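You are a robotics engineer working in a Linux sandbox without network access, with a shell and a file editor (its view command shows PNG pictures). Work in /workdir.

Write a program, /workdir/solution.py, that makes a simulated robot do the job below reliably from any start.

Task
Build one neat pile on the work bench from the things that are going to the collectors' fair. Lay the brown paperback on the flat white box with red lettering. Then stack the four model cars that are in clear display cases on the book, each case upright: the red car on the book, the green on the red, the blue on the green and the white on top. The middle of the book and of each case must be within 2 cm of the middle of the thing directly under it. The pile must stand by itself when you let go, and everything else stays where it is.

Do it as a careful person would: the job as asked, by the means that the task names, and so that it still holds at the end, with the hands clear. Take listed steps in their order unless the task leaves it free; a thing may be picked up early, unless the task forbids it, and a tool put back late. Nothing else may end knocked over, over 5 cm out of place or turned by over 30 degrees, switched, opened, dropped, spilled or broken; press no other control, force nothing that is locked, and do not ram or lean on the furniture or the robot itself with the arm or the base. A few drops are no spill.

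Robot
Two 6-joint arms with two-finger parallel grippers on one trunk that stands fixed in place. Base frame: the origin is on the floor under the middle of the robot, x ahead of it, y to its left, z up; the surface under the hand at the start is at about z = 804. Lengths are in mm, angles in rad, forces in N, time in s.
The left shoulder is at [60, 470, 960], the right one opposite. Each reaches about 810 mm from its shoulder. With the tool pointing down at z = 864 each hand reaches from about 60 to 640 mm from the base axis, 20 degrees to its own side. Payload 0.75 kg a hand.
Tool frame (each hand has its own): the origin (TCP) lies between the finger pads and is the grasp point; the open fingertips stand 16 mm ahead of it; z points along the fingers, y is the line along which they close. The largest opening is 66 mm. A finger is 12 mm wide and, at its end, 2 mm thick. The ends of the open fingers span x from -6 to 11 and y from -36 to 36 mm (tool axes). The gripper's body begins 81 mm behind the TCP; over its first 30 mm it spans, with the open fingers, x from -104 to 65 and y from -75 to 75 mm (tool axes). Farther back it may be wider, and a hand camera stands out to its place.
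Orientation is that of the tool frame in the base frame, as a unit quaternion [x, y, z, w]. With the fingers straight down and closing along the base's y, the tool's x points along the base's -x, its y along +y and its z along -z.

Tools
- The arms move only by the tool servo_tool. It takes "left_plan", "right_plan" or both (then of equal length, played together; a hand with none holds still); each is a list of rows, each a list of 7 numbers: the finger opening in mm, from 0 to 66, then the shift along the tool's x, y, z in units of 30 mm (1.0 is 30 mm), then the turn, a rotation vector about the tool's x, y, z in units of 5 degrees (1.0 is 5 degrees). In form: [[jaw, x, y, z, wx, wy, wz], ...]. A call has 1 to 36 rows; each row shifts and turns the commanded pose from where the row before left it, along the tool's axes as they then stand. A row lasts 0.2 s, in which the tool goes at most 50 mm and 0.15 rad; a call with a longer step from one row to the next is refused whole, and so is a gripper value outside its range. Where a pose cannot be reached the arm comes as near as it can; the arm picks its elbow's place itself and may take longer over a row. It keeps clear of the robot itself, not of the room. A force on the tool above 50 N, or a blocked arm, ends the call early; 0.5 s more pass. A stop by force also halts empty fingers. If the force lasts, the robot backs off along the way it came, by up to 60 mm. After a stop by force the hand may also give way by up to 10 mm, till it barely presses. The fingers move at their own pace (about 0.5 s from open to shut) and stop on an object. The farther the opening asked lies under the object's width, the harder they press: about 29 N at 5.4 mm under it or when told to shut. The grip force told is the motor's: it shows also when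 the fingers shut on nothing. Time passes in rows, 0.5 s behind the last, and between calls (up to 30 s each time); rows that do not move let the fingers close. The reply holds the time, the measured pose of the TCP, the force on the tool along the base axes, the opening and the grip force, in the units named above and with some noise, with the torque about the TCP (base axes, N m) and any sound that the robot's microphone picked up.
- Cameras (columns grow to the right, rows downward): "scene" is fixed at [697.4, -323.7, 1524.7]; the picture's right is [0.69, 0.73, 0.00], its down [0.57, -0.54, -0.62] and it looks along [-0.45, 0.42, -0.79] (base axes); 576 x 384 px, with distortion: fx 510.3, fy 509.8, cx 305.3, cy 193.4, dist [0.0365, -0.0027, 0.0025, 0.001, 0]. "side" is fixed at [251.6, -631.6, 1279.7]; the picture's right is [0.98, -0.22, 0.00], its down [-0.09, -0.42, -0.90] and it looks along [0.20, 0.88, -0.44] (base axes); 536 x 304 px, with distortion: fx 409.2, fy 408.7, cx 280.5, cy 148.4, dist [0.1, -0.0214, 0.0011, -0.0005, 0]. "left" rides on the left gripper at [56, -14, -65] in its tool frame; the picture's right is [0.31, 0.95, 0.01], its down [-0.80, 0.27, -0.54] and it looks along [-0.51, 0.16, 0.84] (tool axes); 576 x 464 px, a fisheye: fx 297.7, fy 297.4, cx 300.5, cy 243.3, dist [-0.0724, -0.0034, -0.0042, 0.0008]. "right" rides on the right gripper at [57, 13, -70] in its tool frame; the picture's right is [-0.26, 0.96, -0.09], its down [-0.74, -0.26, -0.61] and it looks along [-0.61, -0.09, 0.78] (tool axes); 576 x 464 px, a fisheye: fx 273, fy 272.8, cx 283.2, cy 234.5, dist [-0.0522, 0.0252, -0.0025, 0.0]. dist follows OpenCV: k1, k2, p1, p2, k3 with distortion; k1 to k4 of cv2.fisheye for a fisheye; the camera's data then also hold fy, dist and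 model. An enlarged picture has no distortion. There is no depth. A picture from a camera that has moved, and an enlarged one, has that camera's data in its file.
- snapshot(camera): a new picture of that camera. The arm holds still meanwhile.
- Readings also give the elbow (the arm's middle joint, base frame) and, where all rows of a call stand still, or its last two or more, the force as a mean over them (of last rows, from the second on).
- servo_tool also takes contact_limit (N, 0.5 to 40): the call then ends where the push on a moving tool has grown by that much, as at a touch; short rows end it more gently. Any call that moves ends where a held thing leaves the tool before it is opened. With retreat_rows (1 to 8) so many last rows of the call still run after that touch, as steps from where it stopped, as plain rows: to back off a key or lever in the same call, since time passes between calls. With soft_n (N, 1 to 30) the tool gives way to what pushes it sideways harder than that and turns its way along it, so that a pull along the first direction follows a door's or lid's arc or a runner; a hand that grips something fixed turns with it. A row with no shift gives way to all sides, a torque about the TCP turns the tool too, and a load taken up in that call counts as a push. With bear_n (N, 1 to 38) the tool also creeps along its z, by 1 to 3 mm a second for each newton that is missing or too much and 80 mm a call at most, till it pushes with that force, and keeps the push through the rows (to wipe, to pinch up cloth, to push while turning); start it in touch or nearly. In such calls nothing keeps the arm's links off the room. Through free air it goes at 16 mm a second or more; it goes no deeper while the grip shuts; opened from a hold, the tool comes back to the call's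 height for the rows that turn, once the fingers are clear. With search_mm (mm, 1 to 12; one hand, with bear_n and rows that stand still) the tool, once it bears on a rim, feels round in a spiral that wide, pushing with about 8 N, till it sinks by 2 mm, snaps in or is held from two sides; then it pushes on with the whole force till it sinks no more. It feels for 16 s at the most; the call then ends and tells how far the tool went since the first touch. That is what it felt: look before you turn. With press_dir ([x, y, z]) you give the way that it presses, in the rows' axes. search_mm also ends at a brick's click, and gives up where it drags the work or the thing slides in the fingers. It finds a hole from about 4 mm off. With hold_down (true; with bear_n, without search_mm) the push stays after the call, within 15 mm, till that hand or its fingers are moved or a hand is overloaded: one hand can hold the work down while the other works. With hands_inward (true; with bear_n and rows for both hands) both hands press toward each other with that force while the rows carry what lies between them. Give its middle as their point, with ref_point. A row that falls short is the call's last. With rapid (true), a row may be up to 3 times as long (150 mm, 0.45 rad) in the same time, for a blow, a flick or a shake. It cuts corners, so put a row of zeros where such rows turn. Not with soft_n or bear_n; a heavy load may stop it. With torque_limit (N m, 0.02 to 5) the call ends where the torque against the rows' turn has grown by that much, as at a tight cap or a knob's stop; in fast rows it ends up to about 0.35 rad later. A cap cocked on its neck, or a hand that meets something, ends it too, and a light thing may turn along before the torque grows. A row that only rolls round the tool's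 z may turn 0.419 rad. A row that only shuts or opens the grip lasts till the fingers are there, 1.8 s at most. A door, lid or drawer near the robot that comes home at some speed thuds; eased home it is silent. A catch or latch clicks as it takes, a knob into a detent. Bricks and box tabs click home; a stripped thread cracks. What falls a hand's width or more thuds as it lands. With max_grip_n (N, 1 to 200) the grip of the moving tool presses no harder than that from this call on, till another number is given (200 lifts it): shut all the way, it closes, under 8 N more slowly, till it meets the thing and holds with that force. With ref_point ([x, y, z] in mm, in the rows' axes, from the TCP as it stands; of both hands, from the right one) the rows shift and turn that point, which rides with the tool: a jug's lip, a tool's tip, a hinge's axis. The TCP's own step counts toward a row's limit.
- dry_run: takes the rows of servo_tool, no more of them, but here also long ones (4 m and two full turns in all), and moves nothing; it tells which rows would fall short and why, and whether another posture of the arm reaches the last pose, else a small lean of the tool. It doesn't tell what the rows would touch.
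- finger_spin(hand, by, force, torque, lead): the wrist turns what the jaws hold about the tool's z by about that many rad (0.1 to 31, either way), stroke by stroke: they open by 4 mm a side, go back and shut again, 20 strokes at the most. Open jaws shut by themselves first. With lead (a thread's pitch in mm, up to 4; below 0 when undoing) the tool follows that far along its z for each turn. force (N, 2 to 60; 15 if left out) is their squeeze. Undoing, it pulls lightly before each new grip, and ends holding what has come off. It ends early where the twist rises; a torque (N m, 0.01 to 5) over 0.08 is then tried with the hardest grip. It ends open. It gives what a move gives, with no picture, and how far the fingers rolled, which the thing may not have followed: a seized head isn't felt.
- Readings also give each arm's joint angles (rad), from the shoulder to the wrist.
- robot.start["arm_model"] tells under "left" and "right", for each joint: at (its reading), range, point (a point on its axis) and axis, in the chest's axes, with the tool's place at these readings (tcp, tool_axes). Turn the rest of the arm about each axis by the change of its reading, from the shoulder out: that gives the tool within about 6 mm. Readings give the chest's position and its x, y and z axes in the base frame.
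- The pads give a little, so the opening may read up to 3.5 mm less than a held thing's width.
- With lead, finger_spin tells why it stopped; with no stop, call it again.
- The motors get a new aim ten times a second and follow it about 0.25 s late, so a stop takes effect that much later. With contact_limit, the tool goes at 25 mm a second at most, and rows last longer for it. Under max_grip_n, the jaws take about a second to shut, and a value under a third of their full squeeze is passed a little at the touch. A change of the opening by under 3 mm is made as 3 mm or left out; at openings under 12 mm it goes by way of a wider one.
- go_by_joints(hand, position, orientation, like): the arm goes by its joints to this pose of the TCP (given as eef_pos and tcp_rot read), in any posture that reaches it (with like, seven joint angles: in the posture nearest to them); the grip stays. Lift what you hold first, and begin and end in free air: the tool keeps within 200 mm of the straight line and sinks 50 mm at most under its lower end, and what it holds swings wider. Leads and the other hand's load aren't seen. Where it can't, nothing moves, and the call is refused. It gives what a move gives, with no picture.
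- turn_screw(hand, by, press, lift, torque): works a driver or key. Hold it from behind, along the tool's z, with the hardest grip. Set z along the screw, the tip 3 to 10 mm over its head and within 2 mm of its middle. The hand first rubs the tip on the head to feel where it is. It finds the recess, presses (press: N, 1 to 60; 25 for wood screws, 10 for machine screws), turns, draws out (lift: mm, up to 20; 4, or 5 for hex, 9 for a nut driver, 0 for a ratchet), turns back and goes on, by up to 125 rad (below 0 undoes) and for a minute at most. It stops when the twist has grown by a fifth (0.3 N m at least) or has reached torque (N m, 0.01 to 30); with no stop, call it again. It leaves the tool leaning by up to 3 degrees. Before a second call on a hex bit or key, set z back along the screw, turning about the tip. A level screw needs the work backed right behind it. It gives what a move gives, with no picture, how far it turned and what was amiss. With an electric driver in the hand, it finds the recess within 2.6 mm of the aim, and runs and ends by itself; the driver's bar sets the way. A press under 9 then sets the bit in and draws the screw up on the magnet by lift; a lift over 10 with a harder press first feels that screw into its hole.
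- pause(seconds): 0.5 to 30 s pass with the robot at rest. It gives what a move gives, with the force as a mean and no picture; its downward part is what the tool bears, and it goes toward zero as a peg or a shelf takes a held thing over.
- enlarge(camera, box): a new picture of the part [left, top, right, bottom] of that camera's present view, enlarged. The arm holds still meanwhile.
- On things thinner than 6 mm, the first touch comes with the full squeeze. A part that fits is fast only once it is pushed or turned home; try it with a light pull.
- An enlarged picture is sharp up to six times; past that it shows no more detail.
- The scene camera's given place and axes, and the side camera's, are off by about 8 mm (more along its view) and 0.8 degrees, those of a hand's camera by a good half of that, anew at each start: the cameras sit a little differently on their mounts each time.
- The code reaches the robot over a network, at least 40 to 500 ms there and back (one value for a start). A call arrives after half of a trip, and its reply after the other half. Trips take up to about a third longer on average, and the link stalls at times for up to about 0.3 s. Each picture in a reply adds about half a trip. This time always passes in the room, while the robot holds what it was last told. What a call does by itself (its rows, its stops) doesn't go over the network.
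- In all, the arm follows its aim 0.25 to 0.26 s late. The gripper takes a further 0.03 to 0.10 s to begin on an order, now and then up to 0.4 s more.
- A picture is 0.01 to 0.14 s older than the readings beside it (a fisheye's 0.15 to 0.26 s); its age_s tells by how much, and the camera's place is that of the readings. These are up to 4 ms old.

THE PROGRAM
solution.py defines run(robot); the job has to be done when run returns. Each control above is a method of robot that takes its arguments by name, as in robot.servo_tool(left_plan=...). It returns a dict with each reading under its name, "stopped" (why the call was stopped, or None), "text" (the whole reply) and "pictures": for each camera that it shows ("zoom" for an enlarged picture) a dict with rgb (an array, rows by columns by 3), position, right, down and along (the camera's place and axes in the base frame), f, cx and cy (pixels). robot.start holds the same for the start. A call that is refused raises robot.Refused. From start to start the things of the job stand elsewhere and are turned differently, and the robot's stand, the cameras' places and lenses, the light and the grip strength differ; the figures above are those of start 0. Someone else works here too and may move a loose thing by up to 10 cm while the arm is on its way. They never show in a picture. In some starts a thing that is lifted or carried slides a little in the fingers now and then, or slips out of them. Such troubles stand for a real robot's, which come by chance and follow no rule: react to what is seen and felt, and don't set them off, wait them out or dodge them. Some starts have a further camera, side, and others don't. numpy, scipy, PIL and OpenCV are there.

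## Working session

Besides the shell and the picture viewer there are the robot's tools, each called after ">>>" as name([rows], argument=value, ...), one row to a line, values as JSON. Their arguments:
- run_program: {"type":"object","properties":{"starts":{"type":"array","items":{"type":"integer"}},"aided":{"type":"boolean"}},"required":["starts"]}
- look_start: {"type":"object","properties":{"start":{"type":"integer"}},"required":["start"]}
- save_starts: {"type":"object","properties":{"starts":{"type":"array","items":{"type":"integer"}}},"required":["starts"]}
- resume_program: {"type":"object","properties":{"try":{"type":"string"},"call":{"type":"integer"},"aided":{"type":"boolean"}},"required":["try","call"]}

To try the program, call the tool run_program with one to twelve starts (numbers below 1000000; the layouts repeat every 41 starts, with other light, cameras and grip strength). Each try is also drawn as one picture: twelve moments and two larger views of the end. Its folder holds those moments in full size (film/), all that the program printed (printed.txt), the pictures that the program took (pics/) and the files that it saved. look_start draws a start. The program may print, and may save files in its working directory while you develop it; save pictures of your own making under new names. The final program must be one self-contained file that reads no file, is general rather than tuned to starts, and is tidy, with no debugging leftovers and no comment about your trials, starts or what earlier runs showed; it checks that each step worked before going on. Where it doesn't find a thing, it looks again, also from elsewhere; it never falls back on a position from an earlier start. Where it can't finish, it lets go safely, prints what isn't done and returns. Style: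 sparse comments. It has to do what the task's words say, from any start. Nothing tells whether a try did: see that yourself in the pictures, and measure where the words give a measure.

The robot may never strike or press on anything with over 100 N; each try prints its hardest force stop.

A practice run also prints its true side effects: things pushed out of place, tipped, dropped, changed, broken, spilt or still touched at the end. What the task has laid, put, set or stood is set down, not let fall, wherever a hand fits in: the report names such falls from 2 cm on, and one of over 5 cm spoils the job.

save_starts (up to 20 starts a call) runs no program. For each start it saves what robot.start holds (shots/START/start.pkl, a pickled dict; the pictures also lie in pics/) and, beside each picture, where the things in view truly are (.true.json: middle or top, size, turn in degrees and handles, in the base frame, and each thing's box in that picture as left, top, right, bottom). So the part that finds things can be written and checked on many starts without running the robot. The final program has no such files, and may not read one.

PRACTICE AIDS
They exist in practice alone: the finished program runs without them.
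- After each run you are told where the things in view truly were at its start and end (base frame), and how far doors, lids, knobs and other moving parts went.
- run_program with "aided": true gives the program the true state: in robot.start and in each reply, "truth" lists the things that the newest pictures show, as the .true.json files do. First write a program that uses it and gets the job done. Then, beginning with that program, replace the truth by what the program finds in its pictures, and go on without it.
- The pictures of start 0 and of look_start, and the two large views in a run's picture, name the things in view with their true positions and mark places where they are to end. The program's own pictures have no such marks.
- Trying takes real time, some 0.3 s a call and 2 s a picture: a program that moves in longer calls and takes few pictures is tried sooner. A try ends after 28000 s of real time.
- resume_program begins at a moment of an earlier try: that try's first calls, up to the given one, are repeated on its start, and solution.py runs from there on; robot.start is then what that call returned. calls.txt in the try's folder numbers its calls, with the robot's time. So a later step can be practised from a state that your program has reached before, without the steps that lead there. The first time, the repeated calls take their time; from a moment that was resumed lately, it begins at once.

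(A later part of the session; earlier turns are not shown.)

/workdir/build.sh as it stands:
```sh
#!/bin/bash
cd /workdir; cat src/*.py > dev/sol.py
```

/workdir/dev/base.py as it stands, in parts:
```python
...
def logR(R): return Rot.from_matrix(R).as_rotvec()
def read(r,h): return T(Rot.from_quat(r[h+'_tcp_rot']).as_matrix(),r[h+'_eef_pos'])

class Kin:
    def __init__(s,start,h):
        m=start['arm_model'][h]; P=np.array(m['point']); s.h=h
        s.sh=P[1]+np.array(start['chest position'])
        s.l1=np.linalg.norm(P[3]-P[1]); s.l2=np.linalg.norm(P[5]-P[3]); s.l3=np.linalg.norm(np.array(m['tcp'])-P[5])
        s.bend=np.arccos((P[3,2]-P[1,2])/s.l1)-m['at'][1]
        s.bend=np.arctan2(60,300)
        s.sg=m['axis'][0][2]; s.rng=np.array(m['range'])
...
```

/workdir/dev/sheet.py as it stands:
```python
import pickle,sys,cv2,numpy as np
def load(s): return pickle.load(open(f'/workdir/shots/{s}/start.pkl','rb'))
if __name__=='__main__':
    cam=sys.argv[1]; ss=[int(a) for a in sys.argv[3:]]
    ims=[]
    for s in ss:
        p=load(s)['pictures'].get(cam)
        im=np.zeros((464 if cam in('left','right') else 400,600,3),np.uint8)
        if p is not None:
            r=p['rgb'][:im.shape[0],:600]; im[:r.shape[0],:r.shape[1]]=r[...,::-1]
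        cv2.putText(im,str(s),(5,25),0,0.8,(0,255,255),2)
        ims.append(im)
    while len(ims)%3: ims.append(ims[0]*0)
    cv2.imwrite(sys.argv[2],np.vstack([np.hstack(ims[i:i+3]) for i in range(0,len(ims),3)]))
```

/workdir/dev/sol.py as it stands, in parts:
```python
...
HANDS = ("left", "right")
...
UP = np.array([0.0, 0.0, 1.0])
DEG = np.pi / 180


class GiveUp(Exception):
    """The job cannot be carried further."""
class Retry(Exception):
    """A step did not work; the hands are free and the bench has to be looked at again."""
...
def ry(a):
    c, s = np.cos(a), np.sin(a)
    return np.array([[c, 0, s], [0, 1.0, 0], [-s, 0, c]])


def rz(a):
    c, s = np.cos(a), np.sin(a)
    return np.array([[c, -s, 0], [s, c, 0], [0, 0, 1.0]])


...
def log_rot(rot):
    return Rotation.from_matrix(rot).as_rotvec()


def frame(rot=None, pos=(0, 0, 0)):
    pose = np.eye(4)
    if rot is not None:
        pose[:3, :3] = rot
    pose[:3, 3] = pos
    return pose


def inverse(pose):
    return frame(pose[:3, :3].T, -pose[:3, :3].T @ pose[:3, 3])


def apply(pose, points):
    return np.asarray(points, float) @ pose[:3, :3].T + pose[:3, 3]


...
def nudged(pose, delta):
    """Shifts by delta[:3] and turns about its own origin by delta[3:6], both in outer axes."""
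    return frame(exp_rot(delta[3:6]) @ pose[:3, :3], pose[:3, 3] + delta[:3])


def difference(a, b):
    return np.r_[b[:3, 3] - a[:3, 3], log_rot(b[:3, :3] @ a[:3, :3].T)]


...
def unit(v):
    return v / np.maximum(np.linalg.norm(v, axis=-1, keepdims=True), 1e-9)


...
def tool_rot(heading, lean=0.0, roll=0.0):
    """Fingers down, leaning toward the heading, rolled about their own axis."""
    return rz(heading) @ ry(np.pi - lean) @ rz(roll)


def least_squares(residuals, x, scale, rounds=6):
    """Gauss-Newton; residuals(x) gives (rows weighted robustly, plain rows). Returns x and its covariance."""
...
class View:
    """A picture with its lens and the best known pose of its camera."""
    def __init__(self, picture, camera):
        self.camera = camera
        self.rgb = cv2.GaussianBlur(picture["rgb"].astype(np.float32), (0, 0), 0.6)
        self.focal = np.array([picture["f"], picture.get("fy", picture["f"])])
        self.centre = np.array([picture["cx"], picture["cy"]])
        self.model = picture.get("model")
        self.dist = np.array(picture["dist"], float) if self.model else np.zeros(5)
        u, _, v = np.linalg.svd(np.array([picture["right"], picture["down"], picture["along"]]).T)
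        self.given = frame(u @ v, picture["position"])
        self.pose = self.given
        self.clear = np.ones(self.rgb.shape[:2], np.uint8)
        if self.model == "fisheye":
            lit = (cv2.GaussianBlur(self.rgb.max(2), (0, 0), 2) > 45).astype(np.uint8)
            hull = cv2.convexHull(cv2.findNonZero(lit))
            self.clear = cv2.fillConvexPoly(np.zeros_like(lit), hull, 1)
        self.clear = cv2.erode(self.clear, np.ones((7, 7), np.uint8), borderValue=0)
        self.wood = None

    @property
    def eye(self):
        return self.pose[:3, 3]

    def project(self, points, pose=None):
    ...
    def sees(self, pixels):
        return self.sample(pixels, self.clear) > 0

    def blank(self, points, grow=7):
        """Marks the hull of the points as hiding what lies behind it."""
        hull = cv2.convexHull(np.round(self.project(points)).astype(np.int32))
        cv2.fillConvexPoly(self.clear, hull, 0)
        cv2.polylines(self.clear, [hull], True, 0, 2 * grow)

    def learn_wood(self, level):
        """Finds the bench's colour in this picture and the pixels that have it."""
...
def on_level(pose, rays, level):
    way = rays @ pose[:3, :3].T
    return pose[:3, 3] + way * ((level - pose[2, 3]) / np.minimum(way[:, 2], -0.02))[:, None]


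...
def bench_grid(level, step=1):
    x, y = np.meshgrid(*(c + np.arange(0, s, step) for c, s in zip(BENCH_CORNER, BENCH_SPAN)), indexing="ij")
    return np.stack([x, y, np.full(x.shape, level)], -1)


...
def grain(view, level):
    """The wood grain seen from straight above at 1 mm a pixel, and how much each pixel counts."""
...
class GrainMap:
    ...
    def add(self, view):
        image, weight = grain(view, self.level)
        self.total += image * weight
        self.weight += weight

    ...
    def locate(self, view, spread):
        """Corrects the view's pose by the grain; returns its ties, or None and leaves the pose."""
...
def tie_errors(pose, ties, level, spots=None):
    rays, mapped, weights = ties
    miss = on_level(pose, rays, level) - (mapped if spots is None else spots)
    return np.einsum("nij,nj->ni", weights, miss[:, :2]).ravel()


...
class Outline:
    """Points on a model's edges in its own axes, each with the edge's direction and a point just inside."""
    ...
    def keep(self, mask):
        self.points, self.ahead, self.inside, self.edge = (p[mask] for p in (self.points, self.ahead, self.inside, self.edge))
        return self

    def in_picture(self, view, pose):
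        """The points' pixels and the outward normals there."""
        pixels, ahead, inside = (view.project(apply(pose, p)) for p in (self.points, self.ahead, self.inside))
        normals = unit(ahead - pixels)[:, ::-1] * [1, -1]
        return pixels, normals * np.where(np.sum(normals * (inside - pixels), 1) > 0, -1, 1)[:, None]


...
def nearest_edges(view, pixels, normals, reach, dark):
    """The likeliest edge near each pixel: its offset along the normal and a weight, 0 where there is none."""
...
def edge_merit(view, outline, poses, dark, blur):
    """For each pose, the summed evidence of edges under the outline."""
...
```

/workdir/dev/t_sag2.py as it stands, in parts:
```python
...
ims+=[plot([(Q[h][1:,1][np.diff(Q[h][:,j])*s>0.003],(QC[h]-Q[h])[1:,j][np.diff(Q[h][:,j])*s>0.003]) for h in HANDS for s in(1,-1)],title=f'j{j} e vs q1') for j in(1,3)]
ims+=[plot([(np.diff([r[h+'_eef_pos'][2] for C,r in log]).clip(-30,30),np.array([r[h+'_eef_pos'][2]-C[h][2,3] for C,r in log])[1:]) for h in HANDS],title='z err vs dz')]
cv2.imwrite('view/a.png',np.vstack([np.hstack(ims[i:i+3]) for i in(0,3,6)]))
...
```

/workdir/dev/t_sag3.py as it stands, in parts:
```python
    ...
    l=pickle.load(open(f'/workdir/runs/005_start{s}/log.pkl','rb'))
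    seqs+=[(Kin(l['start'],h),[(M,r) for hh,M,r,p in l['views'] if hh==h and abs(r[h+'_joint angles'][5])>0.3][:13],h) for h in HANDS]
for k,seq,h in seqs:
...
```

```bash
cd /workdir; python3 dev/sheet.py scene view/a.png 0 1 2 4 5 8 11 16 40; ls start0/pics; python3 -c "
import json
print(json.load(open('start0/pics/000_left.json')))"
```

```text
000_left.json
000_left.png
000_right.json
000_right.png
000_scene.json
000_scene.png
000_side.json
000_side.png
{'position': [250.1, 162.8, 1130.1], 'right': [-0.3098, 0.9508, 0.0027], 'down': [0.8044, 0.2605, 0.534], 'along': [0.507, 0.1676, -0.8455], 'f': 297.7, 'cx': 300.5, 'cy': 243.3, 'fy': 297.4, 'dist': [-0.0724, -0.0034, -0.0042, 0.0008], 'model': 'fisheye', 'age_s': 0.237}
```

View /workdir/view/a.png

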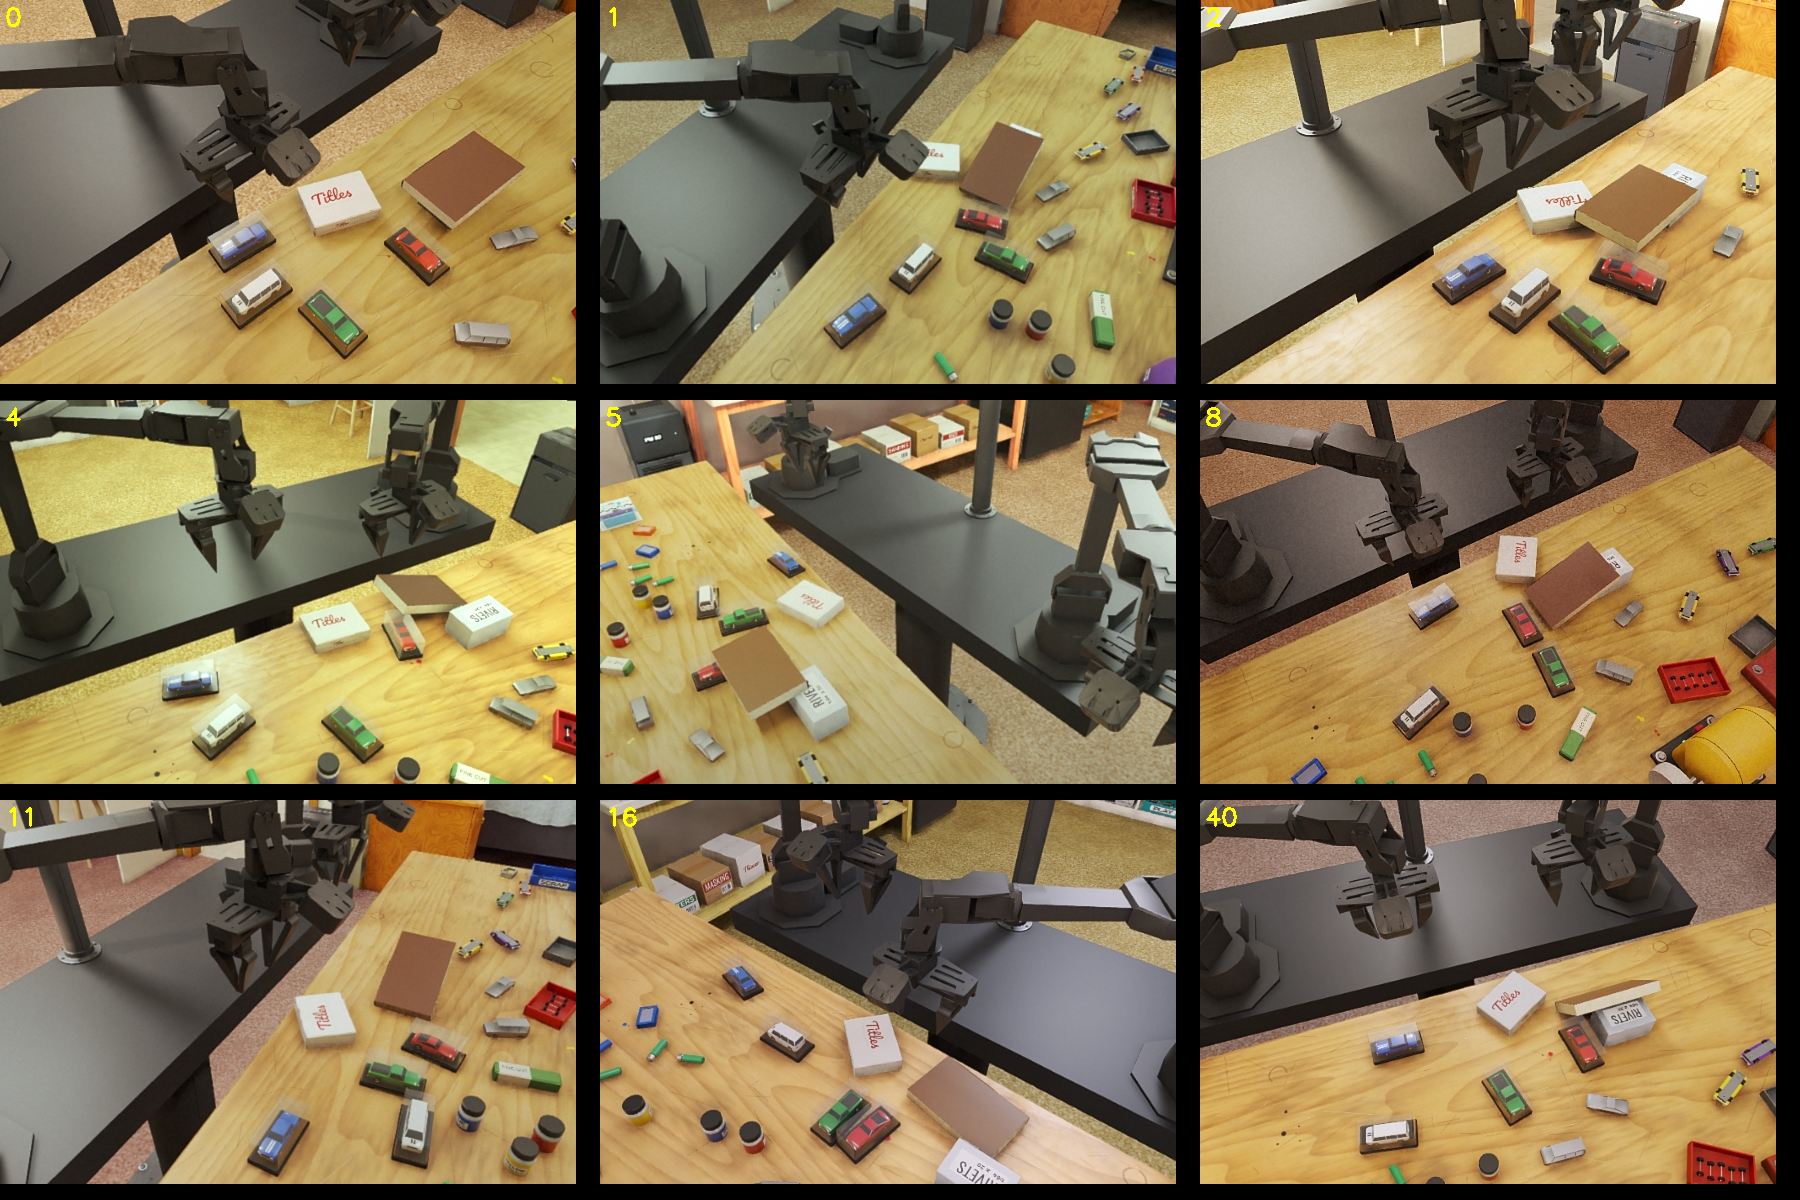

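```bash
cd /workdir; ./build.sh; timeout 500 python3 dev/t_model.py 2>&1 | cut -c1-260 | head -50; python3 - <<'E'
import sys,os; sys.path.insert(0,'dev')
from sheet import load
import numpy as np
P=np.array([[s,*load(s)['pictures']['scene']['position'],load(s)['pictures']['scene']['f']] for s in range(41)])
print(P.round().astype(int).tolist())
E
```

```text
0 offs resid [0.97, 1.14, 1.42, 0.16, 0.23, 0.12]
0 offs+grav resid [0.94, 1.2, 1.35, 0.16, 0.22, 0.12]
0 offs+sign resid [0.95, 1.17, 1.46, 0.16, 0.23, 0.12]
0 offs+grav+sign resid [0.93, 1.18, 1.41, 0.16, 0.23, 0.11]
  scene [ 3.   5.4 -1.2  0.3 -0.8  0.4]
  off [-1.  -0.2  0.   0.1  2.1 -1.2  0.5] grav [ 0.   0.   0.  -0.   0.  -0.  -4.6] sign [-0.  -0.  -0.   0.   0.  -0.1  0.5] fric [ 0. -0. -0.  0. -0.  0. -0.] mount [  0.1   2.7 -16.7  -0.2  -0.1  -0.4]
  off [ 0.4  0.4  0.  -0.5 -0.6 -2.3  0. ] grav [-0.  -0.  -0.   0.1 -0.1 -0.3 -0. ] sign [-0.   0.1  0.  -0.1 -0.  -0.1 -0.1] fric [-0. -0.  0.  0. -0.  0. -0.] mount [-4.4  1.6  5.  -0.4  0.2 -0.1]
0 +fric resid [0.87, 1.1, 1.35, 0.16, 0.21, 0.11]
  scene [ 3.1  5.  -0.7  0.4 -0.8  0.4]
  off [-1.  -0.2  0.   0.   2.1 -1.1  0.8] grav [ 0.   0.   0.   0.   0.  -0.1 -3.3] sign [ 0.  -0.  -0.   0.   0.  -0.1  0.4] fric [-0.   0.  -0.  -0.   0.   0.  -0.3] mount [ -0.1   3.  -16.6  -0.3  -0.1  -0.1]
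  off [ 0.4  0.3  0.   0.  -0.6 -2.3 -0. ] grav [-0.   0.  -0.  -0.  -0.1 -0.   0. ] sign [-0.   0.1 -0.   0.   0.  -0.1  0.1] fric [ 0.  -0.  -0.   0.   0.  -0.  -0.4] mount [-4.4  1.5  5.  -0.4  0.2 -0. ]
0 +base resid [0.61, 1.1, 1.2, 0.15, 0.17, 0.11]
23 offs resid [0.8, 0.88, 0.9, 0.12, 0.16, 0.11]
23 offs+grav resid [0.77, 0.93, 0.89, 0.12, 0.16, 0.11]
23 offs+sign resid [0.77, 0.87, 0.89, 0.12, 0.16, 0.1]
23 offs+grav+sign resid [0.74, 0.89, 0.9, 0.13, 0.16, 0.1]
  scene [  4.9 -11.7   1.6  -0.4   0.2   0.4]
  off [ 0.4 -0.  -0.  -0.  -1.2 -1.7 -3.1] grav [-0.   0.   0.  -0.1  0.   0.  -3.8] sign [ 0.  -0.  -0.  -0.  -0.  -0.1  0.5] fric [-0. -0.  0. -0. -0.  0.  0.] mount [ 0.3  0.6 -7.6  0.3  0.1 -0.5]
  off [-1.1  0.1  0.  -0.3  2.7 -1.4  5.3] grav [ 0.  -0.   0.   0.1 -0.3 -0.3 -0. ] sign [-0.   0.  -0.  -0.1  0.   0.  -0.1] fric [-0.  0.  0. -0.  0. -0. -0.] mount [-7.6 -2.6  4.5 -0.5 -0.4  0. ]
23 +fric resid [0.71, 0.85, 0.83, 0.12, 0.15, 0.1]
  scene [  4.2 -11.8   1.9  -0.4   0.2   0.4]
  off [ 0.4  0.1  0.  -0.1 -1.2 -1.5 -2.7] grav [-0.   0.   0.  -0.  -0.1 -0.  -3.8] sign [ 0.   0.   0.  -0.   0.  -0.1  0.5] fric [-0.  -0.  -0.   0.   0.  -0.   0.2] mount [ 0.3  1.1 -7.7  0.2  0.1 -0.1]
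  off [-1.1  0.   0.   0.   2.7 -1.4  5. ] grav [-0.  -0.  -0.   0.  -0.3 -0.2 -0.1] sign [ 0.   0.  -0.   0.   0.  -0.  -0.1] fric [-0.   0.   0.   0.   0.   0.  -0.6] mount [-7.6 -2.4  4.8 -0.4 -0.4  0.4]
23 +base resid [0.66, 0.87, 0.75, 0.12, 0.13, 0.1]
33 offs resid [0.61, 0.98, 0.67, 0.12, 0.15, 0.09]
33 offs+grav resid [0.6, 0.96, 0.65, 0.12, 0.15, 0.09]
33 offs+sign resid [0.61, 0.99, 0.66, 0.12, 0.16, 0.09]
33 offs+grav+sign resid [0.57, 0.93, 0.66, 0.11, 0.15, 0.09]
  scene [ 2.2  1.1  6.4 -0.1 -0.2 -0.1]
  off [ 0.6  0.1 -0.  -0.2 -1.7  1.3 -0.5] grav [ 0.   0.  -0.   0.1  0.1  0.1 -2.4] sign [ 0.   0.  -0.  -0.1  0.  -0.   0.3] fric [-0. -0. -0.  0. -0.  0. -0.] mount [-0.4  1.8  2.7 -0.1 -0.6 -0.4]
  off [-1.3 -0.2  0.   0.6  3.6  1.1 -2.2] grav [-0.   0.   0.  -0.1 -0.1  0.  -0.2] sign [ 0.  -0.1 -0.   0.1  0.  -0.  -0.5] fric [ 0. -0. -0. -0.  0. -0.  0.] mount [-3.   3.1  2.8 -0.1 -0.3 -0.1]
33 +fric resid [0.57, 0.94, 0.65, 0.11, 0.15, 0.09]
  scene [ 1.7  1.1  6.5 -0.1 -0.2 -0.1]
  off [ 0.6  0.1 -0.  -0.2 -1.7  1.3 -0.4] grav [-0.   0.   0.   0.1  0.1  0.1 -2.5] sign [-0.   0.  -0.  -0.   0.  -0.1  0.3] fric [-0.  -0.  -0.  -0.  -0.   0.  -0.1] mount [-0.3  1.9  2.7 -0.1 -0.6 -0.3]
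  off [-1.3 -0.2 -0.   0.4  3.6  1.2 -2.2] grav [-0.   0.  -0.   0.   0.  -0.  -0.2] sign [ 0.  -0.1  0.   0.1  0.  -0.  -0.4] fric [ 0.   0.   0.  -0.  -0.   0.  -0.5] mount [-3.1  3.1  3.1 -0.1 -0.3 -0.1]
33 +base resid [0.52, 0.89, 0.64, 0.1, 0.14, 0.09]
[[0, 697, -324, 1525, 510], [1, 602, -627, 1540, 462], [2, 710, -416, 1348, 534], [3, 786, 345, 1663, 460], [4, 868, -355, 1483, 462], [5, 826, 837, 1602, 539], [6, 690, 420, 1553, 452], [7, 886, 25, 1626, 440], [8, 824, -270, 1597, 426], [9, 747, 519, 1558, 490], [10, 745, 502, 1497, 517], [11, 612, -574, 1413, 487], [12, 853, -194, 1638, 529], [13, 721, -540, 1571, 384], [14, 611, -583, 1414, 500], [15, 892, -399, 1547, 413], [16, 771, 312, 1524, 480], [17, 960, -880, 1642, 513], [18, 738, -665, 1817, 534], [19, 719, 633, 1472, 439], [20, 776, -197, 1667, 450], [21, 803, -539, 1490, 452], [22, 823, 5, 1535, 469], [23, 643, -662, 1882, 518], [24, 382, -755, 1377, 450], [25, 867, 207, 1611, 512], [26, 726, -238, 1609, 515], [27, 618, 985, 1556, 466], [28, 635, -372, 1522, 491], [29, 556, -685, 1460, 438], [30, 814, -307, 1730, 486], [31, 882, 13, 1596, 462], [32, 801, 179, 1629, 446], [33, 953, -264, 1601, 461], [34, 662, -388, 1627, 447], [35, 848, 130, 1572, 446], [36, 763, 335, 1598, 479], [37, 874, -354, 1533, 468], [38, 747, 206, 1612, 428], [39, 784, 845, 1568, 472], [40, 821, -116, 1634, 474]]
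```

```bash
cd /workdir; cat > src/d_arm.py <<'E'
# ---------------------------------------------------------------- arms

OPEN = 66.0


def between(a, b, share):
    return nudged(a, difference(a, b) * share)


def line(a, b, step):
    """Poses from a (left out) to b, eased at both ends and at most step mm apart."""
    gap = difference(a, b)
    count = int(np.ceil(1.5 * max(np.linalg.norm(gap[:3]), 260 * np.linalg.norm(gap[3:]), 1e-3) / step))
    return [nudged(a, gap * t * t * (3 - 2 * t)) for t in np.arange(1, count + 1) / count]


class Arm:
    """One arm. Its poses are those of the true fingers: the read joint angles plus calibrated offsets."""

    def __init__(self, robot, hand):
        self.robot, self.hand = robot, hand
        model = robot.start["arm_model"][hand]
        point = np.array(model["point"])
        self.sign = np.sign(model["axis"][0][2])
        self.shoulder = point[1] + robot.start["chest position"]
        self.links = np.linalg.norm([point[3] - point[1], point[5] - point[3], model["tcp"] - point[5]], axis=1)
        upper = (point[3] - point[1]) @ rz(self.sign * model["at"][0])
        self.bend = np.arctan2(upper[0], upper[2]) - model["at"][1]
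        self.limits = np.delete(model["range"], 2, 0).T + [[0.12], [-0.12]]
        self.offset, self.calibrated = np.zeros(6), np.zeros(6)
        self.side, self.trim = np.zeros(6), np.zeros(6)
        self.jaw, self.held, self.mount = OPEN, None, None
        self.take(robot.start)
        self.aim = self.chain(self.read)[0]

    def take(self, reply):
        self.reading = frame(Rotation.from_quat(reply[self.hand + "_tcp_rot"]).as_matrix(), reply[self.hand + "_eef_pos"])
        self.read = np.delete(reply[self.hand + "_joint angles"], 2)
        self.read += self.joint_step(self.read, difference(self.chain(self.read)[0], self.reading), 200)
        self.width = reply[self.hand + "_gripper_width"]
        self.stopped = reply.get("stopped")

    @property
    def joints(self):
        return self.read + self.offset

    @property
    def pose(self):
        return self.chain(self.joints)[0]

    def chain(self, q):
        """The tool's pose, and each joint's axis and a point on it."""
        waist = rz(self.sign * q[0])
        elbow = self.shoulder + (waist @ ry(q[1] + self.bend))[:, 2] * self.links[0]
        fore = waist @ ry(q[1] + q[2])
        wrist = elbow + fore[:, 2] * self.links[1]
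        rolled = fore @ rz(self.sign * q[3])
        rot = rolled @ ry(q[4]) @ rz(self.sign * q[5])
        axes = np.array([self.sign * UP, waist[:, 1], waist[:, 1], self.sign * fore[:, 2], rolled[:, 1], self.sign * rot[:, 2]])
        points = np.array([self.shoulder, self.shoulder, elbow, wrist, wrist, wrist])
        return frame(rot, wrist + rot[:, 2] * self.links[2]), axes, points

    def joint_step(self, q, gap, damping):
        pose, axes, points = self.chain(q)
        jac = np.c_[np.cross(axes, pose[:3, 3] - points), 200 * axes]
        return np.linalg.solve(jac @ jac.T + damping ** 2 * np.eye(6), jac @ np.r_[gap[:3], 200 * gap[3:]])

    def postures(self, pose):
        """The joint angles, well inside their limits, that put the tool at the pose."""
        upper, fore, hand = self.links
        wrist = pose[:3, 3] - pose[:3, 2] * hand - self.shoulder
        span = np.linalg.norm(wrist)
        if not 190 < span < upper + fore - 14:
            return []
        waist, slope = np.arctan2(wrist[1], wrist[0]), np.arccos(wrist[2] / span)
        first = slope - np.arccos((upper ** 2 + span ** 2 - fore ** 2) / (2 * upper * span)) - self.bend
        second = slope + np.arccos((fore ** 2 + span ** 2 - upper ** 2) / (2 * fore * span))
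        rot = (rz(waist) @ ry(second)).T @ pose[:3, :3]
        both = (np.array([self.sign * waist, first, second - first, self.sign * np.arctan2(s * rot[1, 2], s * rot[0, 2]),
                          s * np.arccos(np.clip(rot[2, 2], -1, 1)), self.sign * np.arctan2(s * rot[2, 1], -s * rot[2, 0])])
                for s in (1, -1))
        return [q for q in both if np.all((q > self.limits[0]) & (q < self.limits[1]))]

    def trace(self, q, poses):
        """The joint angles along the poses, or None where the arm cannot follow them smoothly."""
        path = []
        for pose in poses:
            near = [p for p in self.postures(pose) if np.abs(p - q).max() < 0.45]
            if not near:
                return None
            q = near[0]
            path.append(q)
        return path

    def lag(self, q, side):
        """How far the motors' aim has to lie beyond the joints to overcome weight and friction."""
        pose, axes, points = self.chain(q)
        out = np.cross(axes[1], UP)
        elbow = (points[3] - points[2]) @ out / 300 + 0.147 * pose[:3, 2] @ out
        shoulder = elbow + 1.23 * (points[2] - points[1]) @ out / 300
        weight = np.r_[0, -0.0147 * shoulder, -0.0049 * elbow, 0.0058 * axes[3:] @ np.cross(pose[:3, 2], UP)]
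        return weight + side * np.r_[0.0027, 0.0064 + 0.008 * abs(shoulder), 0.0011 + 0.0068 * abs(elbow), [0.0028] * 3]

    def aim_for(self, q, last):
        share = np.minimum(np.abs(q - last) / 0.0015, 1)
        self.side += (np.sign(q - last) - self.side) * share
        q = q - self.offset
        return self.chain(q + self.lag(q, self.side) + self.trim)[0]

    def play(self, aims, jaws, **options):
        rows = []
        for aim, jaw in zip(aims, jaws):
            gap = difference(self.aim, aim)
            count = int(max(np.linalg.norm(gap[:3]) / 45, np.linalg.norm(gap[3:]) / 0.14)) + 1
            for _ in range(count):
                step = inverse(self.aim) @ nudged(self.aim, gap / count)
                rows.append([float(jaw), *(step[:3, 3] / 30).tolist(), *(log_rot(step[:3, :3]) / (5 * DEG)).tolist()])
                self.aim = nudged(self.aim, gap / count)
        self.jaw = jaws[-1]
        for part in np.array_split(rows, (len(rows) + 35) // 36):
            self.take(self.robot.servo_tool(**{self.hand + "_plan": part.tolist()}, **options))
            if self.stopped:
                self.aim = self.chain(self.read + self.lag(self.read, self.side))[0]
                raise Retry(f"the {self.hand} arm stopped: {self.stopped}")

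    def follow(self, poses, jaws=None, **options):
        path = self.trace(self.joints, poses)
        if path is None:
            raise Retry(f"the {self.hand} arm cannot follow its path")
        aims = [self.aim_for(q, last) for q, last in zip(path, [self.joints] + path)]
        self.play(aims, [self.jaw] * len(aims) if jaws is None else jaws, **options)

    def retrim(self):
        """In free air, takes what the lag's model missed into account from now on."""
        asked = self.read + self.lag(self.read, self.side) + self.trim
        self.trim = np.clip(self.trim + self.joint_step(asked, difference(self.chain(asked)[0], self.aim), 20), -0.03, 0.03)

    def move(self, goal, step=20, within=None):
        """Goes straight to the goal; with within, corrects until it is that near."""
        self.follow(line(self.pose, goal, step))
        for _ in range(3 if within else 0):
            self.retrim()
            gap = difference(self.pose, goal)
            if np.linalg.norm(np.r_[gap[:3], 80 * gap[3:]]) < within:
                break
            self.follow([goal])

    def swing(self, q):
        """Goes to the posture by the joints."""
        self.trim = np.zeros(6)
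        aim = self.aim_for(q, self.joints)
        self.take(self.robot.go_by_joints(hand=self.hand, position=aim[:3, 3].tolist(),
                                          orientation=Rotation.from_matrix(aim[:3, :3]).as_quat().tolist(),
                                          like=np.insert(q - self.offset, 2, 0).tolist()))
        self.aim = aim
        if self.stopped:
            self.aim = self.chain(self.read + self.lag(self.read, self.side))[0]
            raise Retry(f"the {self.hand} arm stopped: {self.stopped}")

    def grip(self, jaw, **options):
        self.play([self.aim] * 2, [jaw] * 2, **options)


# ---------------------------------------------------------------- the hand's shape, in tool axes

def finger_outline(width):
    edges = []
    for s in (1, -1):
        tip, outer, back, ridge, root = (np.array([x, s * (width / 2 + y), z]) for x, y, z in (
            (9.87, 0, 16.2), (9.87, 2.1, 16.2), (0.12, 0, 16.2), (18.1, 18.9, -23.9), (-18, 4.9, -35.5)))
        edges += [(outer, ridge, np.array([-1.0, -s, 0])), (tip, back, -UP), (back, root, np.array([1.0, s, 0]))]
    return Outline(edges, 1.5, 1.0)


def finger_sections(width, s):
    """The corners of a finger's cross-sections, from the tip to the root."""
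    return np.array([[(x, s * (width / 2 + y), z) for x, y in ((low, inner), (high, inner), (high, outer), (low, outer))]
                     for z, low, high, inner, outer in ((16.2, -1, 11, 0, 2.5), (-40, -24, 23, 5.3, 27), (-55, -30, 26, 6, 27),
                                                        (-81, -18, 18, 6, 27))])


def fit_mount(view, width):
    """The hand camera's pose against the fingers that it sees (the view is in tool axes), and its covariance."""
    ridges, shift = finger_outline(width), np.zeros(3)
    ridges.keep(ridges.edge % 3 == 0)
    for span, step, blur in ((18, 3, 5), (4, 1, 2)):
        grid = shift + np.array(list(itertools.product(np.arange(-span, span + 1, step), repeat=3)))
        shift = grid[np.argmax(edge_merit(view, ridges, np.array([frame(pos=-g) for g in grid]), True, blur))]
    outline, delta, sigma = finger_outline(width), np.r_[shift, 0, 0, 0], np.repeat([5, 0.45 * DEG], 3)
    for reach in (14, 8, 5, 3, 3):
        view.pose = nudged(view.given, delta)
        pixels, normals = outline.in_picture(view, np.eye(4))
        offsets, weights = nearest_edges(view, pixels, normals, reach, True)

        def residuals(x):
            miss = np.sum((view.project(outline.points, nudged(view.given, x)) - pixels) * normals, 1) - offsets
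            return miss * weights, x / sigma

        delta, cov = least_squares(residuals, delta, sigma)
    return nudged(view.given, delta), cov


def calibrate(scene, level, arms, mount_covs, sights):
    """Fits the scene camera's pose, the bench's height, the joint offsets and the mounts to the grain that
    the hands saw. sights holds (arm, read joints, ties, the scene camera's rays to the same spots)."""
    each = np.r_[np.array([1.0, 0.5, 0.5, 2.5, 2.0, 3.5]) * DEG, np.ones(6)]
    sigma = np.r_[[8] * 3, [0.8 * DEG] * 3, 8, each, each]
    roots = [np.linalg.cholesky(cov + np.diag(np.repeat([0.3, 0.02 * DEG], 3) ** 2)) for cov in mount_covs]

    def of_arm(x, arm):
        i = arms.index(arm)
        part = x[7 + 12 * i:19 + 12 * i]
        return part[:6], nudged(arm.mount, roots[i] @ part[6:])

    def residuals(x):
        errors = []
        for arm, read, ties, rays in sights:
            offset, mount = of_arm(x, arm)
            spots = on_level(nudged(scene, x[:6]), rays, level + x[6])
            errors.append(0.4 * tie_errors(arm.chain(read + offset)[0] @ mount, ties, level + x[6], spots))
        return np.concatenate(errors), x / sigma

    x, _ = least_squares(residuals, np.zeros(len(sigma)), sigma, 25)
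    for arm in arms:
        arm.calibrated, arm.mount = of_arm(x, arm)
        arm.offset = arm.calibrated.copy()
    return nudged(scene, x[:6]), level + x[6]


E
./build.sh; cat > dev/t_poses.py <<'E'
import sys; sys.path.insert(0,'/workdir/dev')
from sol import *
from sheet import load
np.set_printoptions(precision=2,suppress=True,linewidth=200)
class R: start=load(0)
for h,s in (('left',1),('right',-1)):
    a=Arm(R,h); print(a.bend,a.links,difference(a.pose,a.reading))
    for x,y,z,lean,roll in [(250,470,1100,0,0),(320,360,1040,-10,0),(470,400,1010,15,70),(570,250,990,30,130),(420,40,1000,35,-110),(300,90,1030,5,-50),(210,230,990,10,-50)]:
        p=np.array([x,s*y,z]); hd=np.arctan2(*(p-a.shoulder)[1::-1])
        M=frame(tool_rot(hd,lean*DEG,s*roll*DEG),p); qs=a.postures(M)
        look=M[:3,:3]@[-.55,0,.83]; eye=apply(M,[52,0,-67])
        print(p,qs[:1],'looks at',eye+look*(804-eye[2])/look[2])
E
python3 dev/t_poses.py; python3 - <<'E'
import pickle
l=pickle.load(open('/workdir/runs/005_start0/log.pkl','rb'))
print(l['tiles'][0]['text']); print(l['tiles'][0].keys()); print({k:v for k,v in l['tiles'][0]['pictures']['zoom'].items() if k!='rgb'})
E
grep -n enlarge runs/005_start0/calls.txt | head -7; head -12 runs/005_start0/calls.txt | cut -c1-200
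```

```text
0.1961641562592269 [305.9  299.92 199.72] [-0.09  0.01 -0.22  0.   -0.    0.  ]
[ 250  470 1100] [array([-0.  , -0.55,  1.94, -0.  ,  1.75, -0.  ])] looks at [438.54 470.   804.  ]
[ 320  360 1040] [array([ 0.4 , -0.14,  1.8 , -0.  ,  1.65, -0.  ])] looks at [408.28 322.66 804.  ]
[ 470  400 1010] [array([ 0.17,  0.03,  1.72, -0.  ,  1.12, -1.22])] looks at [551.59 250.36 804.  ]
[570 250 990] [array([ 0.41,  0.36,  1.4 ,  0.  ,  0.86, -2.27])] looks at [562.11 163.2  804.  ]
[ 420   40 1000] [array([0.87, 0.33, 1.45, 0.  , 0.75, 1.92])] looks at [567.05  55.08 804.  ]
[ 300   90 1030] [array([1.01, 0.25, 1.34, 0.  , 1.46, 0.87])] looks at [457.67  53.08 804.  ]
[210 230 990] [array([ 1.01, -0.33,  2.16,  0.  ,  1.14,  0.87])] looks at [353.93 183.49 804.  ]
0.1959590261871832 [305.8  300.01 199.72] [ 0.05  0.02 -0.1  -0.   -0.    0.  ]
[ 250 -470 1100] [array([ 0.  , -0.55,  1.94,  0.  ,  1.75,  0.  ])] looks at [ 438.54 -470.    804.  ]
[ 320 -360 1040] [array([ 0.4 , -0.14,  1.8 , -0.  ,  1.65, -0.  ])] looks at [ 408.28 -322.66  804.  ]
[ 470 -400 1010] [array([ 0.17,  0.03,  1.72, -0.  ,  1.12, -1.22])] looks at [ 551.59 -250.36  804.  ]
[ 570 -250  990] [array([ 0.41,  0.36,  1.4 ,  0.  ,  0.86, -2.27])] looks at [ 562.11 -163.2   804.  ]
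[ 420  -40 1000] [array([0.87, 0.33, 1.45, 0.  , 0.75, 1.92])] looks at [567.05 -55.08 804.  ]
[ 300  -90 1030] [array([1.01, 0.25, 1.34, 0.  , 1.46, 0.87])] looks at [457.67 -53.08 804.  ]
[ 210 -230  990] [array([ 1.01, -0.33,  2.16,  0.  ,  1.14,  0.87])] looks at [ 353.93 -183.49  804.  ]
2.76 times; it has an f, cx and cy of its own
dict_keys(['stopped', 'text', '2.76 times; it has an f, cx and cy of its own', 'truth', 'pictures'])
{'position': array([ 697.4, -323.7, 1524.7]), 'right': array([0.687 , 0.7266, 0.    ]), 'down': array([ 0.5719, -0.5407, -0.6169]), 'along': array([-0.4482,  0.4238, -0.7871]), 'f': 1408.6, 'cx': 569.0, 'cy': -138.7, 'age_s': 0.103}
5:5 4.4 s enlarge
6:6 4.8 s enlarge
7:7 5.1 s enlarge
8:8 5.4 s enlarge
9:9 5.8 s enlarge
10:10 6.3 s enlarge
1 1.6 s go_by_joints
2 3.4 s go_by_joints
3 3.7 s snapshot
4 4.1 s snapshot
5 4.4 s enlarge
6 4.8 s enlarge
7 5.1 s enlarge
8 5.4 s enlarge
9 5.8 s enlarge
10 6.3 s enlarge
11 8.9 s go_by_joints
12 10.1 s pause
```

```bash
cd /workdir; df -h . | tail -1; cat > src/h_eyes.py <<'E'
# ---------------------------------------------------------------- looking

# Left hand's places for a survey (x, y, z, lean, roll); the right hand's are their mirror images.
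PARK = (250, 470, 1100, 0, 0)
SURVEY = ((320, 360, 1040, -10, 0), (470, 410, 1010, 15, 70), (570, 270, 1000, 30, 140), (430, 50, 1000, 35, -130),
          (300, 90, 1030, 5, -50), (210, 230, 1000, 10, -40))


def posture_at(arm, x, y, z, lean, roll):
    mirror = np.sign(arm.shoulder[1])
    spot = np.array([x, mirror * y, z])
    out = spot - arm.shoulder
    return arm.postures(frame(tool_rot(np.arctan2(out[1], out[0]), lean * DEG, mirror * roll * DEG), spot))[0]


class Eyes:
    """Takes pictures and keeps the cameras, the arms and the bench's grain in one frame."""

    def __init__(self, robot, arms):
        self.robot, self.arms = robot, arms
        self.scene = View(robot.start["pictures"]["scene"], "scene")
        self.level, self.map = 802.0, None
        self.mount_covs = []
        for arm in arms:
            view = View(robot.start["pictures"][arm.hand], arm.hand)
            view.given = view.pose = inverse(arm.reading) @ view.given
            arm.mount, cov = fit_mount(view, arm.width)
            self.mount_covs.append(cov)

    def zoom(self, box):
        view = View(self.robot.enlarge(camera="scene", box=[int(round(v)) for v in box])["pictures"]["zoom"], "scene")
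        view.pose = self.scene.pose
        for arm in self.arms:
            points = arm.chain(arm.joints)[2]
            for a, b, radius in ((points[0], points[2], 45), (points[2], points[3], 45), (points[3], arm.pose[:3, 3], 80)):
                view.blank(np.r_[a + radius * BALL, b + radius * BALL], 2)
        view.learn_wood(self.level)
        return view

    def scene_tiles(self):
        """Enlarged pictures that together cover the part of the bench within reach."""
        pixels = self.scene.project(bench_grid(self.level, 20)[2:-2, 3:-3].reshape(-1, 3))
        pixels = pixels[self.scene.sees(pixels)]
        size = np.array(self.scene.clear.shape[::-1])
        low, high = np.maximum(pixels.min(0) - 12, 0), np.minimum(pixels.max(0) + 12, size)
        counts = np.ceil((high - low) / size * 2.3).astype(int)
        tile = (high - low) / counts
        boxes = [np.r_[np.maximum(low + tile * ij - 6, 0), np.minimum(low + tile * np.add(ij, 1) + 6, size)]
                 for ij in np.ndindex(*counts)]
        return [self.zoom(box) for box in boxes if np.all((pixels > box[:2]) & (pixels < box[2:]), 1).sum() > 12]

    def hand_view(self, arm):
        arm.take(self.robot.pause(seconds=0.5))
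        view = View(self.robot.snapshot(camera=arm.hand)["pictures"][arm.hand], arm.hand)
        view.pose = arm.pose @ arm.mount
        for s in (1, -1):
            view.blank(apply(arm.pose, finger_sections(arm.width, s)[:3].reshape(-1, 3)), 3)
        view.learn_wood(self.level)
        return view

    def look(self, arm):
        """A picture from the hand; where it shows enough grain, the arm's pose is corrected by it."""
        view = self.hand_view(arm)
        view.placed = self.map.locate(view, (2.5, 0.6 * DEG)) is not None
        if view.placed:
            for _ in range(2):
                arm.offset += arm.joint_step(arm.joints, difference(arm.pose, view.pose @ inverse(arm.mount)), 15)
        return view

    def first_survey(self):
        """Goes round the survey's places, calibrates everything and maps the grain."""
        for arm in self.arms:
            arm.swing(posture_at(arm, *PARK))
        tiles = self.scene_tiles()
        self.draw_map(tiles)
        views, sights = [], []
        for arm in self.arms:
            for place in SURVEY:
                arm.swing(posture_at(arm, *place))
                view = self.hand_view(arm)
                views.append((arm, arm.read, view))
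                ties = self.map.locate(view, (12, 3 * DEG))
                if ties is not None:
                    sights.append((arm, arm.read, ties, unit((ties[1] - self.scene.eye) @ self.scene.pose[:3, :3])))
            arm.swing(posture_at(arm, *PARK))
        self.scene.pose, self.level = calibrate(self.scene.pose, self.level, self.arms, self.mount_covs, sights)
        for view in tiles:
            view.pose = self.scene.pose
        self.draw_map(tiles)
        for arm, read, view in views:
            view.pose = arm.chain(read + arm.calibrated)[0] @ arm.mount
            view.placed = self.map.locate(view, (1.5, 0.3 * DEG)) is not None
        for _, _, view in views:
            if view.placed:
                self.map.add(view)
        return tiles + [view for _, _, view in views]

    def draw_map(self, views):
        self.map = GrainMap(self.level)
        for view in views:
            self.map.add(view)


E
python3 - <<'E'
import re
p='/workdir/src/a_geom.py'; s=open(p).read()
s=s.replace('DEG = np.pi / 180\n','DEG = np.pi / 180\nCORNERS = np.array(list(itertools.product((-1.0, 1.0), repeat=3)))\nBALL = np.r_[np.eye(3), -np.eye(3), CORNERS / np.sqrt(3)]\n')
open(p,'w').write(s)
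p='/workdir/src/b_view.py'; s=open(p).read()
s=s.replace("        self.wood = None\n","        self.wood, self.placed = None, True\n")
open(p,'w').write(s)
E
cat > dev/rec.py <<'E'
import pickle,cv2,numpy as np,atexit
def pack(r):
    r=dict(r)
    if r.get('pictures'): r['pictures']={k:{**p,'rgb':cv2.imencode('.png',p['rgb'])[1]} for k,p in r['pictures'].items()}
    return r
def unpack(r):
    r=dict(r)
    if r.get('pictures'): r['pictures']={k:{**p,'rgb':cv2.imdecode(p['rgb'],1)} for k,p in r['pictures'].items()}
    return r
class Recorder:
    def __init__(s,robot):
        s.r=robot; s.start=robot.start; s.Refused=robot.Refused; s.f=open('rec.pkl','wb'); s.put('start',{},robot.start); s.last=robot.start; s.n=0
    def put(s,n,k,r): pickle.dump((n,k,pack(r) if isinstance(r,dict) else r),s.f); s.f.flush()
    def __getattr__(s,n):
        def call(**k):
            try: r=getattr(s.r,n)(**k)
            except s.Refused as e: s.put(n,k,str(e)); raise
            s.put(n,k,r); s.last=r; s.n+=1; return r
        return call
def records(d):
    out=[]
    with open(d+'/rec.pkl','rb') as f:
        while 1:
            try: out.append(pickle.load(f))
            except EOFError: return out
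class End(BaseException): pass
class Replay:
    class Refused(Exception): pass
    def __init__(s,d): s.log=records(d); s.start=s.last=unpack(s.log[0][2]); s.n=0
    def __getattr__(s,n):
        def call(**k):
            s.n+=1
            if s.n>=len(s.log): raise End('end of log')
            m,kk,r=s.log[s.n]
            if m!=n: raise End(f'call {s.n}: logged {m}, asked {n}')
            if isinstance(r,str): raise s.Refused(r)
            s.last=unpack(r); return s.last
        return call
E
cat > solution.py <<'E'
import sys; sys.path.insert(0,'/workdir/dev')
from sol import *
from rec import Recorder
def run(robot):
    robot=Recorder(robot)
    arms=[Arm(robot,h) for h in HANDS]
    e=Eyes(robot,arms); V=e.first_survey()
    print(round(e.level,1),len(V),[int(v.placed) for v in V[-12:]])
E
./build.sh; python3 -c "
import sys; sys.path.insert(0,'dev')
from sol import *
from sheet import load
class R: start=load(0)
for h in HANDS:
    a=Arm(R,h); print([posture_at(a,*p).round(2) for p in SURVEY])
"
```

```text
/dev/vda        252G  1.9G   80G   3% /
[array([ 0.4 , -0.14,  1.8 , -0.  ,  1.65, -0.  ]), array([ 0.15,  0.03,  1.73,  0.  ,  1.12, -1.22]), array([ 0.37,  0.33,  1.42, -0.  ,  0.87, -2.44]), array([0.85, 0.32, 1.46, 0.  , 0.75, 2.27]), array([1.01, 0.25, 1.34, 0.  , 1.46, 0.87]), array([ 1.01, -0.34,  2.13,  0.  ,  1.17,  0.7 ])]
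[array([ 0.4 , -0.14,  1.8 , -0.  ,  1.65, -0.  ]), array([ 0.15,  0.03,  1.73,  0.  ,  1.12, -1.22]), array([ 0.37,  0.33,  1.42,  0.  ,  0.87, -2.44]), array([0.85, 0.32, 1.46, 0.  , 0.75, 2.27]), array([1.01, 0.25, 1.34, 0.  , 1.46, 0.87]), array([ 1.01, -0.34,  2.13,  0.  ,  1.17,  0.7 ])]
```

>>> run_program(starts=[0,5], aided=true)

```text
start 0: the program ran to its end; ended at 61 s after 45 calls; force stops 0; side effects: none; picture: runs/008_start0/film.png
truly, at the start (base frame, mm): paperback middle [480.0, 252.0, 867.0], turned -93.0 degrees; document box middle [353.0, 88.0, 819.0], turned 67.0 degrees; cased model car middle [509.0, 111.0, 827.0], turned -4.0 degrees; cased model car middle [499.0, -71.0, 827.0], turned -1.0 degrees; cased model car middle [304.0, -85.0, 827.0], turned -97.0 degrees; cased model car middle [392.0, -126.0, 827.0], turned -94.0 degrees; parts box middle [480.0, 251.0, 830.0], turned -93.0 degrees; paint jar cap middle [585.0, -170.0, 844.0], turned -108.0 degrees; paint jar middle [585.0, -170.0, 821.0], turned -108.0 degrees; paint jar cap middle [630.0, -235.0, 844.0], turned -63.0 degrees; paint jar middle [630.0, -235.0, 821.0], turned -63.0 degrees; dull fastback body shell middle [597.0, 255.0, 812.0], turned -118.0 degrees; dull van body shell middle [658.0, 73.0, 817.0], turned -137.0 degrees; paint jar cap middle [702.0, -158.0, 844.0], turned -101.0 degrees; flat rechargeable battery middle [632.0, -297.0, 811.0], turned -18.0 degrees; paint jar middle [702.0, -158.0, 821.0], turned -101.0 degrees
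truly, at the end (base frame, mm): paperback middle [480.0, 252.0, 867.0], turned -93.0 degrees; document box middle [353.0, 88.0, 819.0], turned 67.0 degrees; cased model car middle [509.0, 111.0, 827.0], turned -4.0 degrees; cased model car middle [499.0, -71.0, 827.0], turned -1.0 degrees; cased model car middle [304.0, -85.0, 827.0], turned -97.0 degrees; cased model car middle [392.0, -126.0, 827.0], turned -94.0 degrees; resin window mould middle [513.0, -469.0, 811.0], turned -83.0 degrees; parts box middle [480.0, 251.0, 830.0], turned -93.0 degrees; resin window mould middle [552.0, -555.0, 811.0], turned -83.0 degrees; front wheels middle [593.0, 481.0, 819.0], turned to -0.0 degrees (shut 0.0, open 360.0); flat rechargeable battery middle [580.0, -389.0, 811.0], turned 0.0 degrees
truly, parts that move: front wheels turns from 0 (shut) to 360 (open) degrees: -0 at the start, -0 to -0 on the way, -0 at the end; front wheels turns from 0 (shut) to 360 (open) degrees: -0 at the start, -0 to -0 on the way, -0 at the end; front wheels turns from 0 (shut) to 360 (open) degrees: -0 at the start, -0 to -0 on the way, -0 at the end; rear wheels turns from 0 (shut) to 360 (open) degrees: -0 at the start, -0 to -0 on the way, -0 at the end; rear wheels turns from 0 (shut) to 360 (open) degrees: -0 at the start, -0 to -0 on the way, -0 at the end; rear wheels turns from 0 (shut) to 360 (open) degrees: -0 at the start, -0 to -0 on the way, -0 at the end; battery contact spring slides from 0 (shut) to 2 (open) mm: -0 at the start, -0 to -0 on the way, -0 at the end
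803.5 17 [1, 1, 1, 1, 1, 1, 1, 1, 1, 1, 1, 1]

start 5: the program ran to its end; ended at 53 s after 44 calls; force stops 0; side effects: none; picture: runs/008_start5/film.png
truly, at the start (base frame, mm): paperback middle [567.0, 146.0, 871.0], turned 173.0 degrees; document box middle [362.0, 4.0, 823.0], turned -76.0 degrees; cased model car middle [607.0, 50.0, 832.0], turned -12.0 degrees; cased model car middle [500.0, -53.0, 832.0], turned -17.0 degrees; cased model car middle [317.0, -175.0, 832.0], turned -89.0 degrees; cased model car middle [529.0, -166.0, 832.0], turned -115.0 degrees; scrap sedan middle [684.0, 635.0, 819.0], turned -107.0 degrees; paint jar cap middle [616.0, -197.0, 848.0], turned -98.0 degrees; paint jar middle [616.0, -197.0, 825.0], turned -98.0 degrees
truly, at the end (base frame, mm): paperback middle [567.0, 146.0, 871.0], turned 173.0 degrees; document box middle [362.0, 4.0, 823.0], turned -76.0 degrees; cased model car middle [607.0, 50.0, 832.0], turned -12.0 degrees; cased model car middle [500.0, -53.0, 832.0], turned -17.0 degrees; cased model car middle [317.0, -175.0, 832.0], turned -89.0 degrees; cased model car middle [529.0, -166.0, 832.0], turned -115.0 degrees; resin window mould middle [518.0, -569.0, 815.0], turned -49.0 degrees; resin window mould middle [550.0, -464.0, 815.0], turned -65.0 degrees; parts box middle [519.0, 252.0, 835.0], turned -97.0 degrees; flat rechargeable battery middle [592.0, -412.0, 815.0], turned -23.0 degrees
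truly, parts that move: front wheels turns from 0 (shut) to 360 (open) degrees: -0 at the start, -0 to -0 on the way, -0 at the end; rear wheels turns from 0 (shut) to 360 (open) degrees: -0 at the start, -0 to -0 on the way, -0 at the end; rear wheels turns from 0 (shut) to 360 (open) degrees: -0 at the start, -0 to -0 on the way, -0 at the end; front wheels turns from 0 (shut) to 360 (open) degrees: -0 at the start, -0 to -0 on the way, -0 at the end; front wheels turns from 0 (shut) to 360 (open) degrees: -0 at the start, -0 to -0 on the way, -0 at the end; rear wheels turns from 0 (shut) to 360 (open) degrees: -0 at the start, -0 to -0 on the way, -0 at the end
807.3 16 [1, 1, 1, 1, 1, 1, 1, 1, 1, 1, 1, 1]
```

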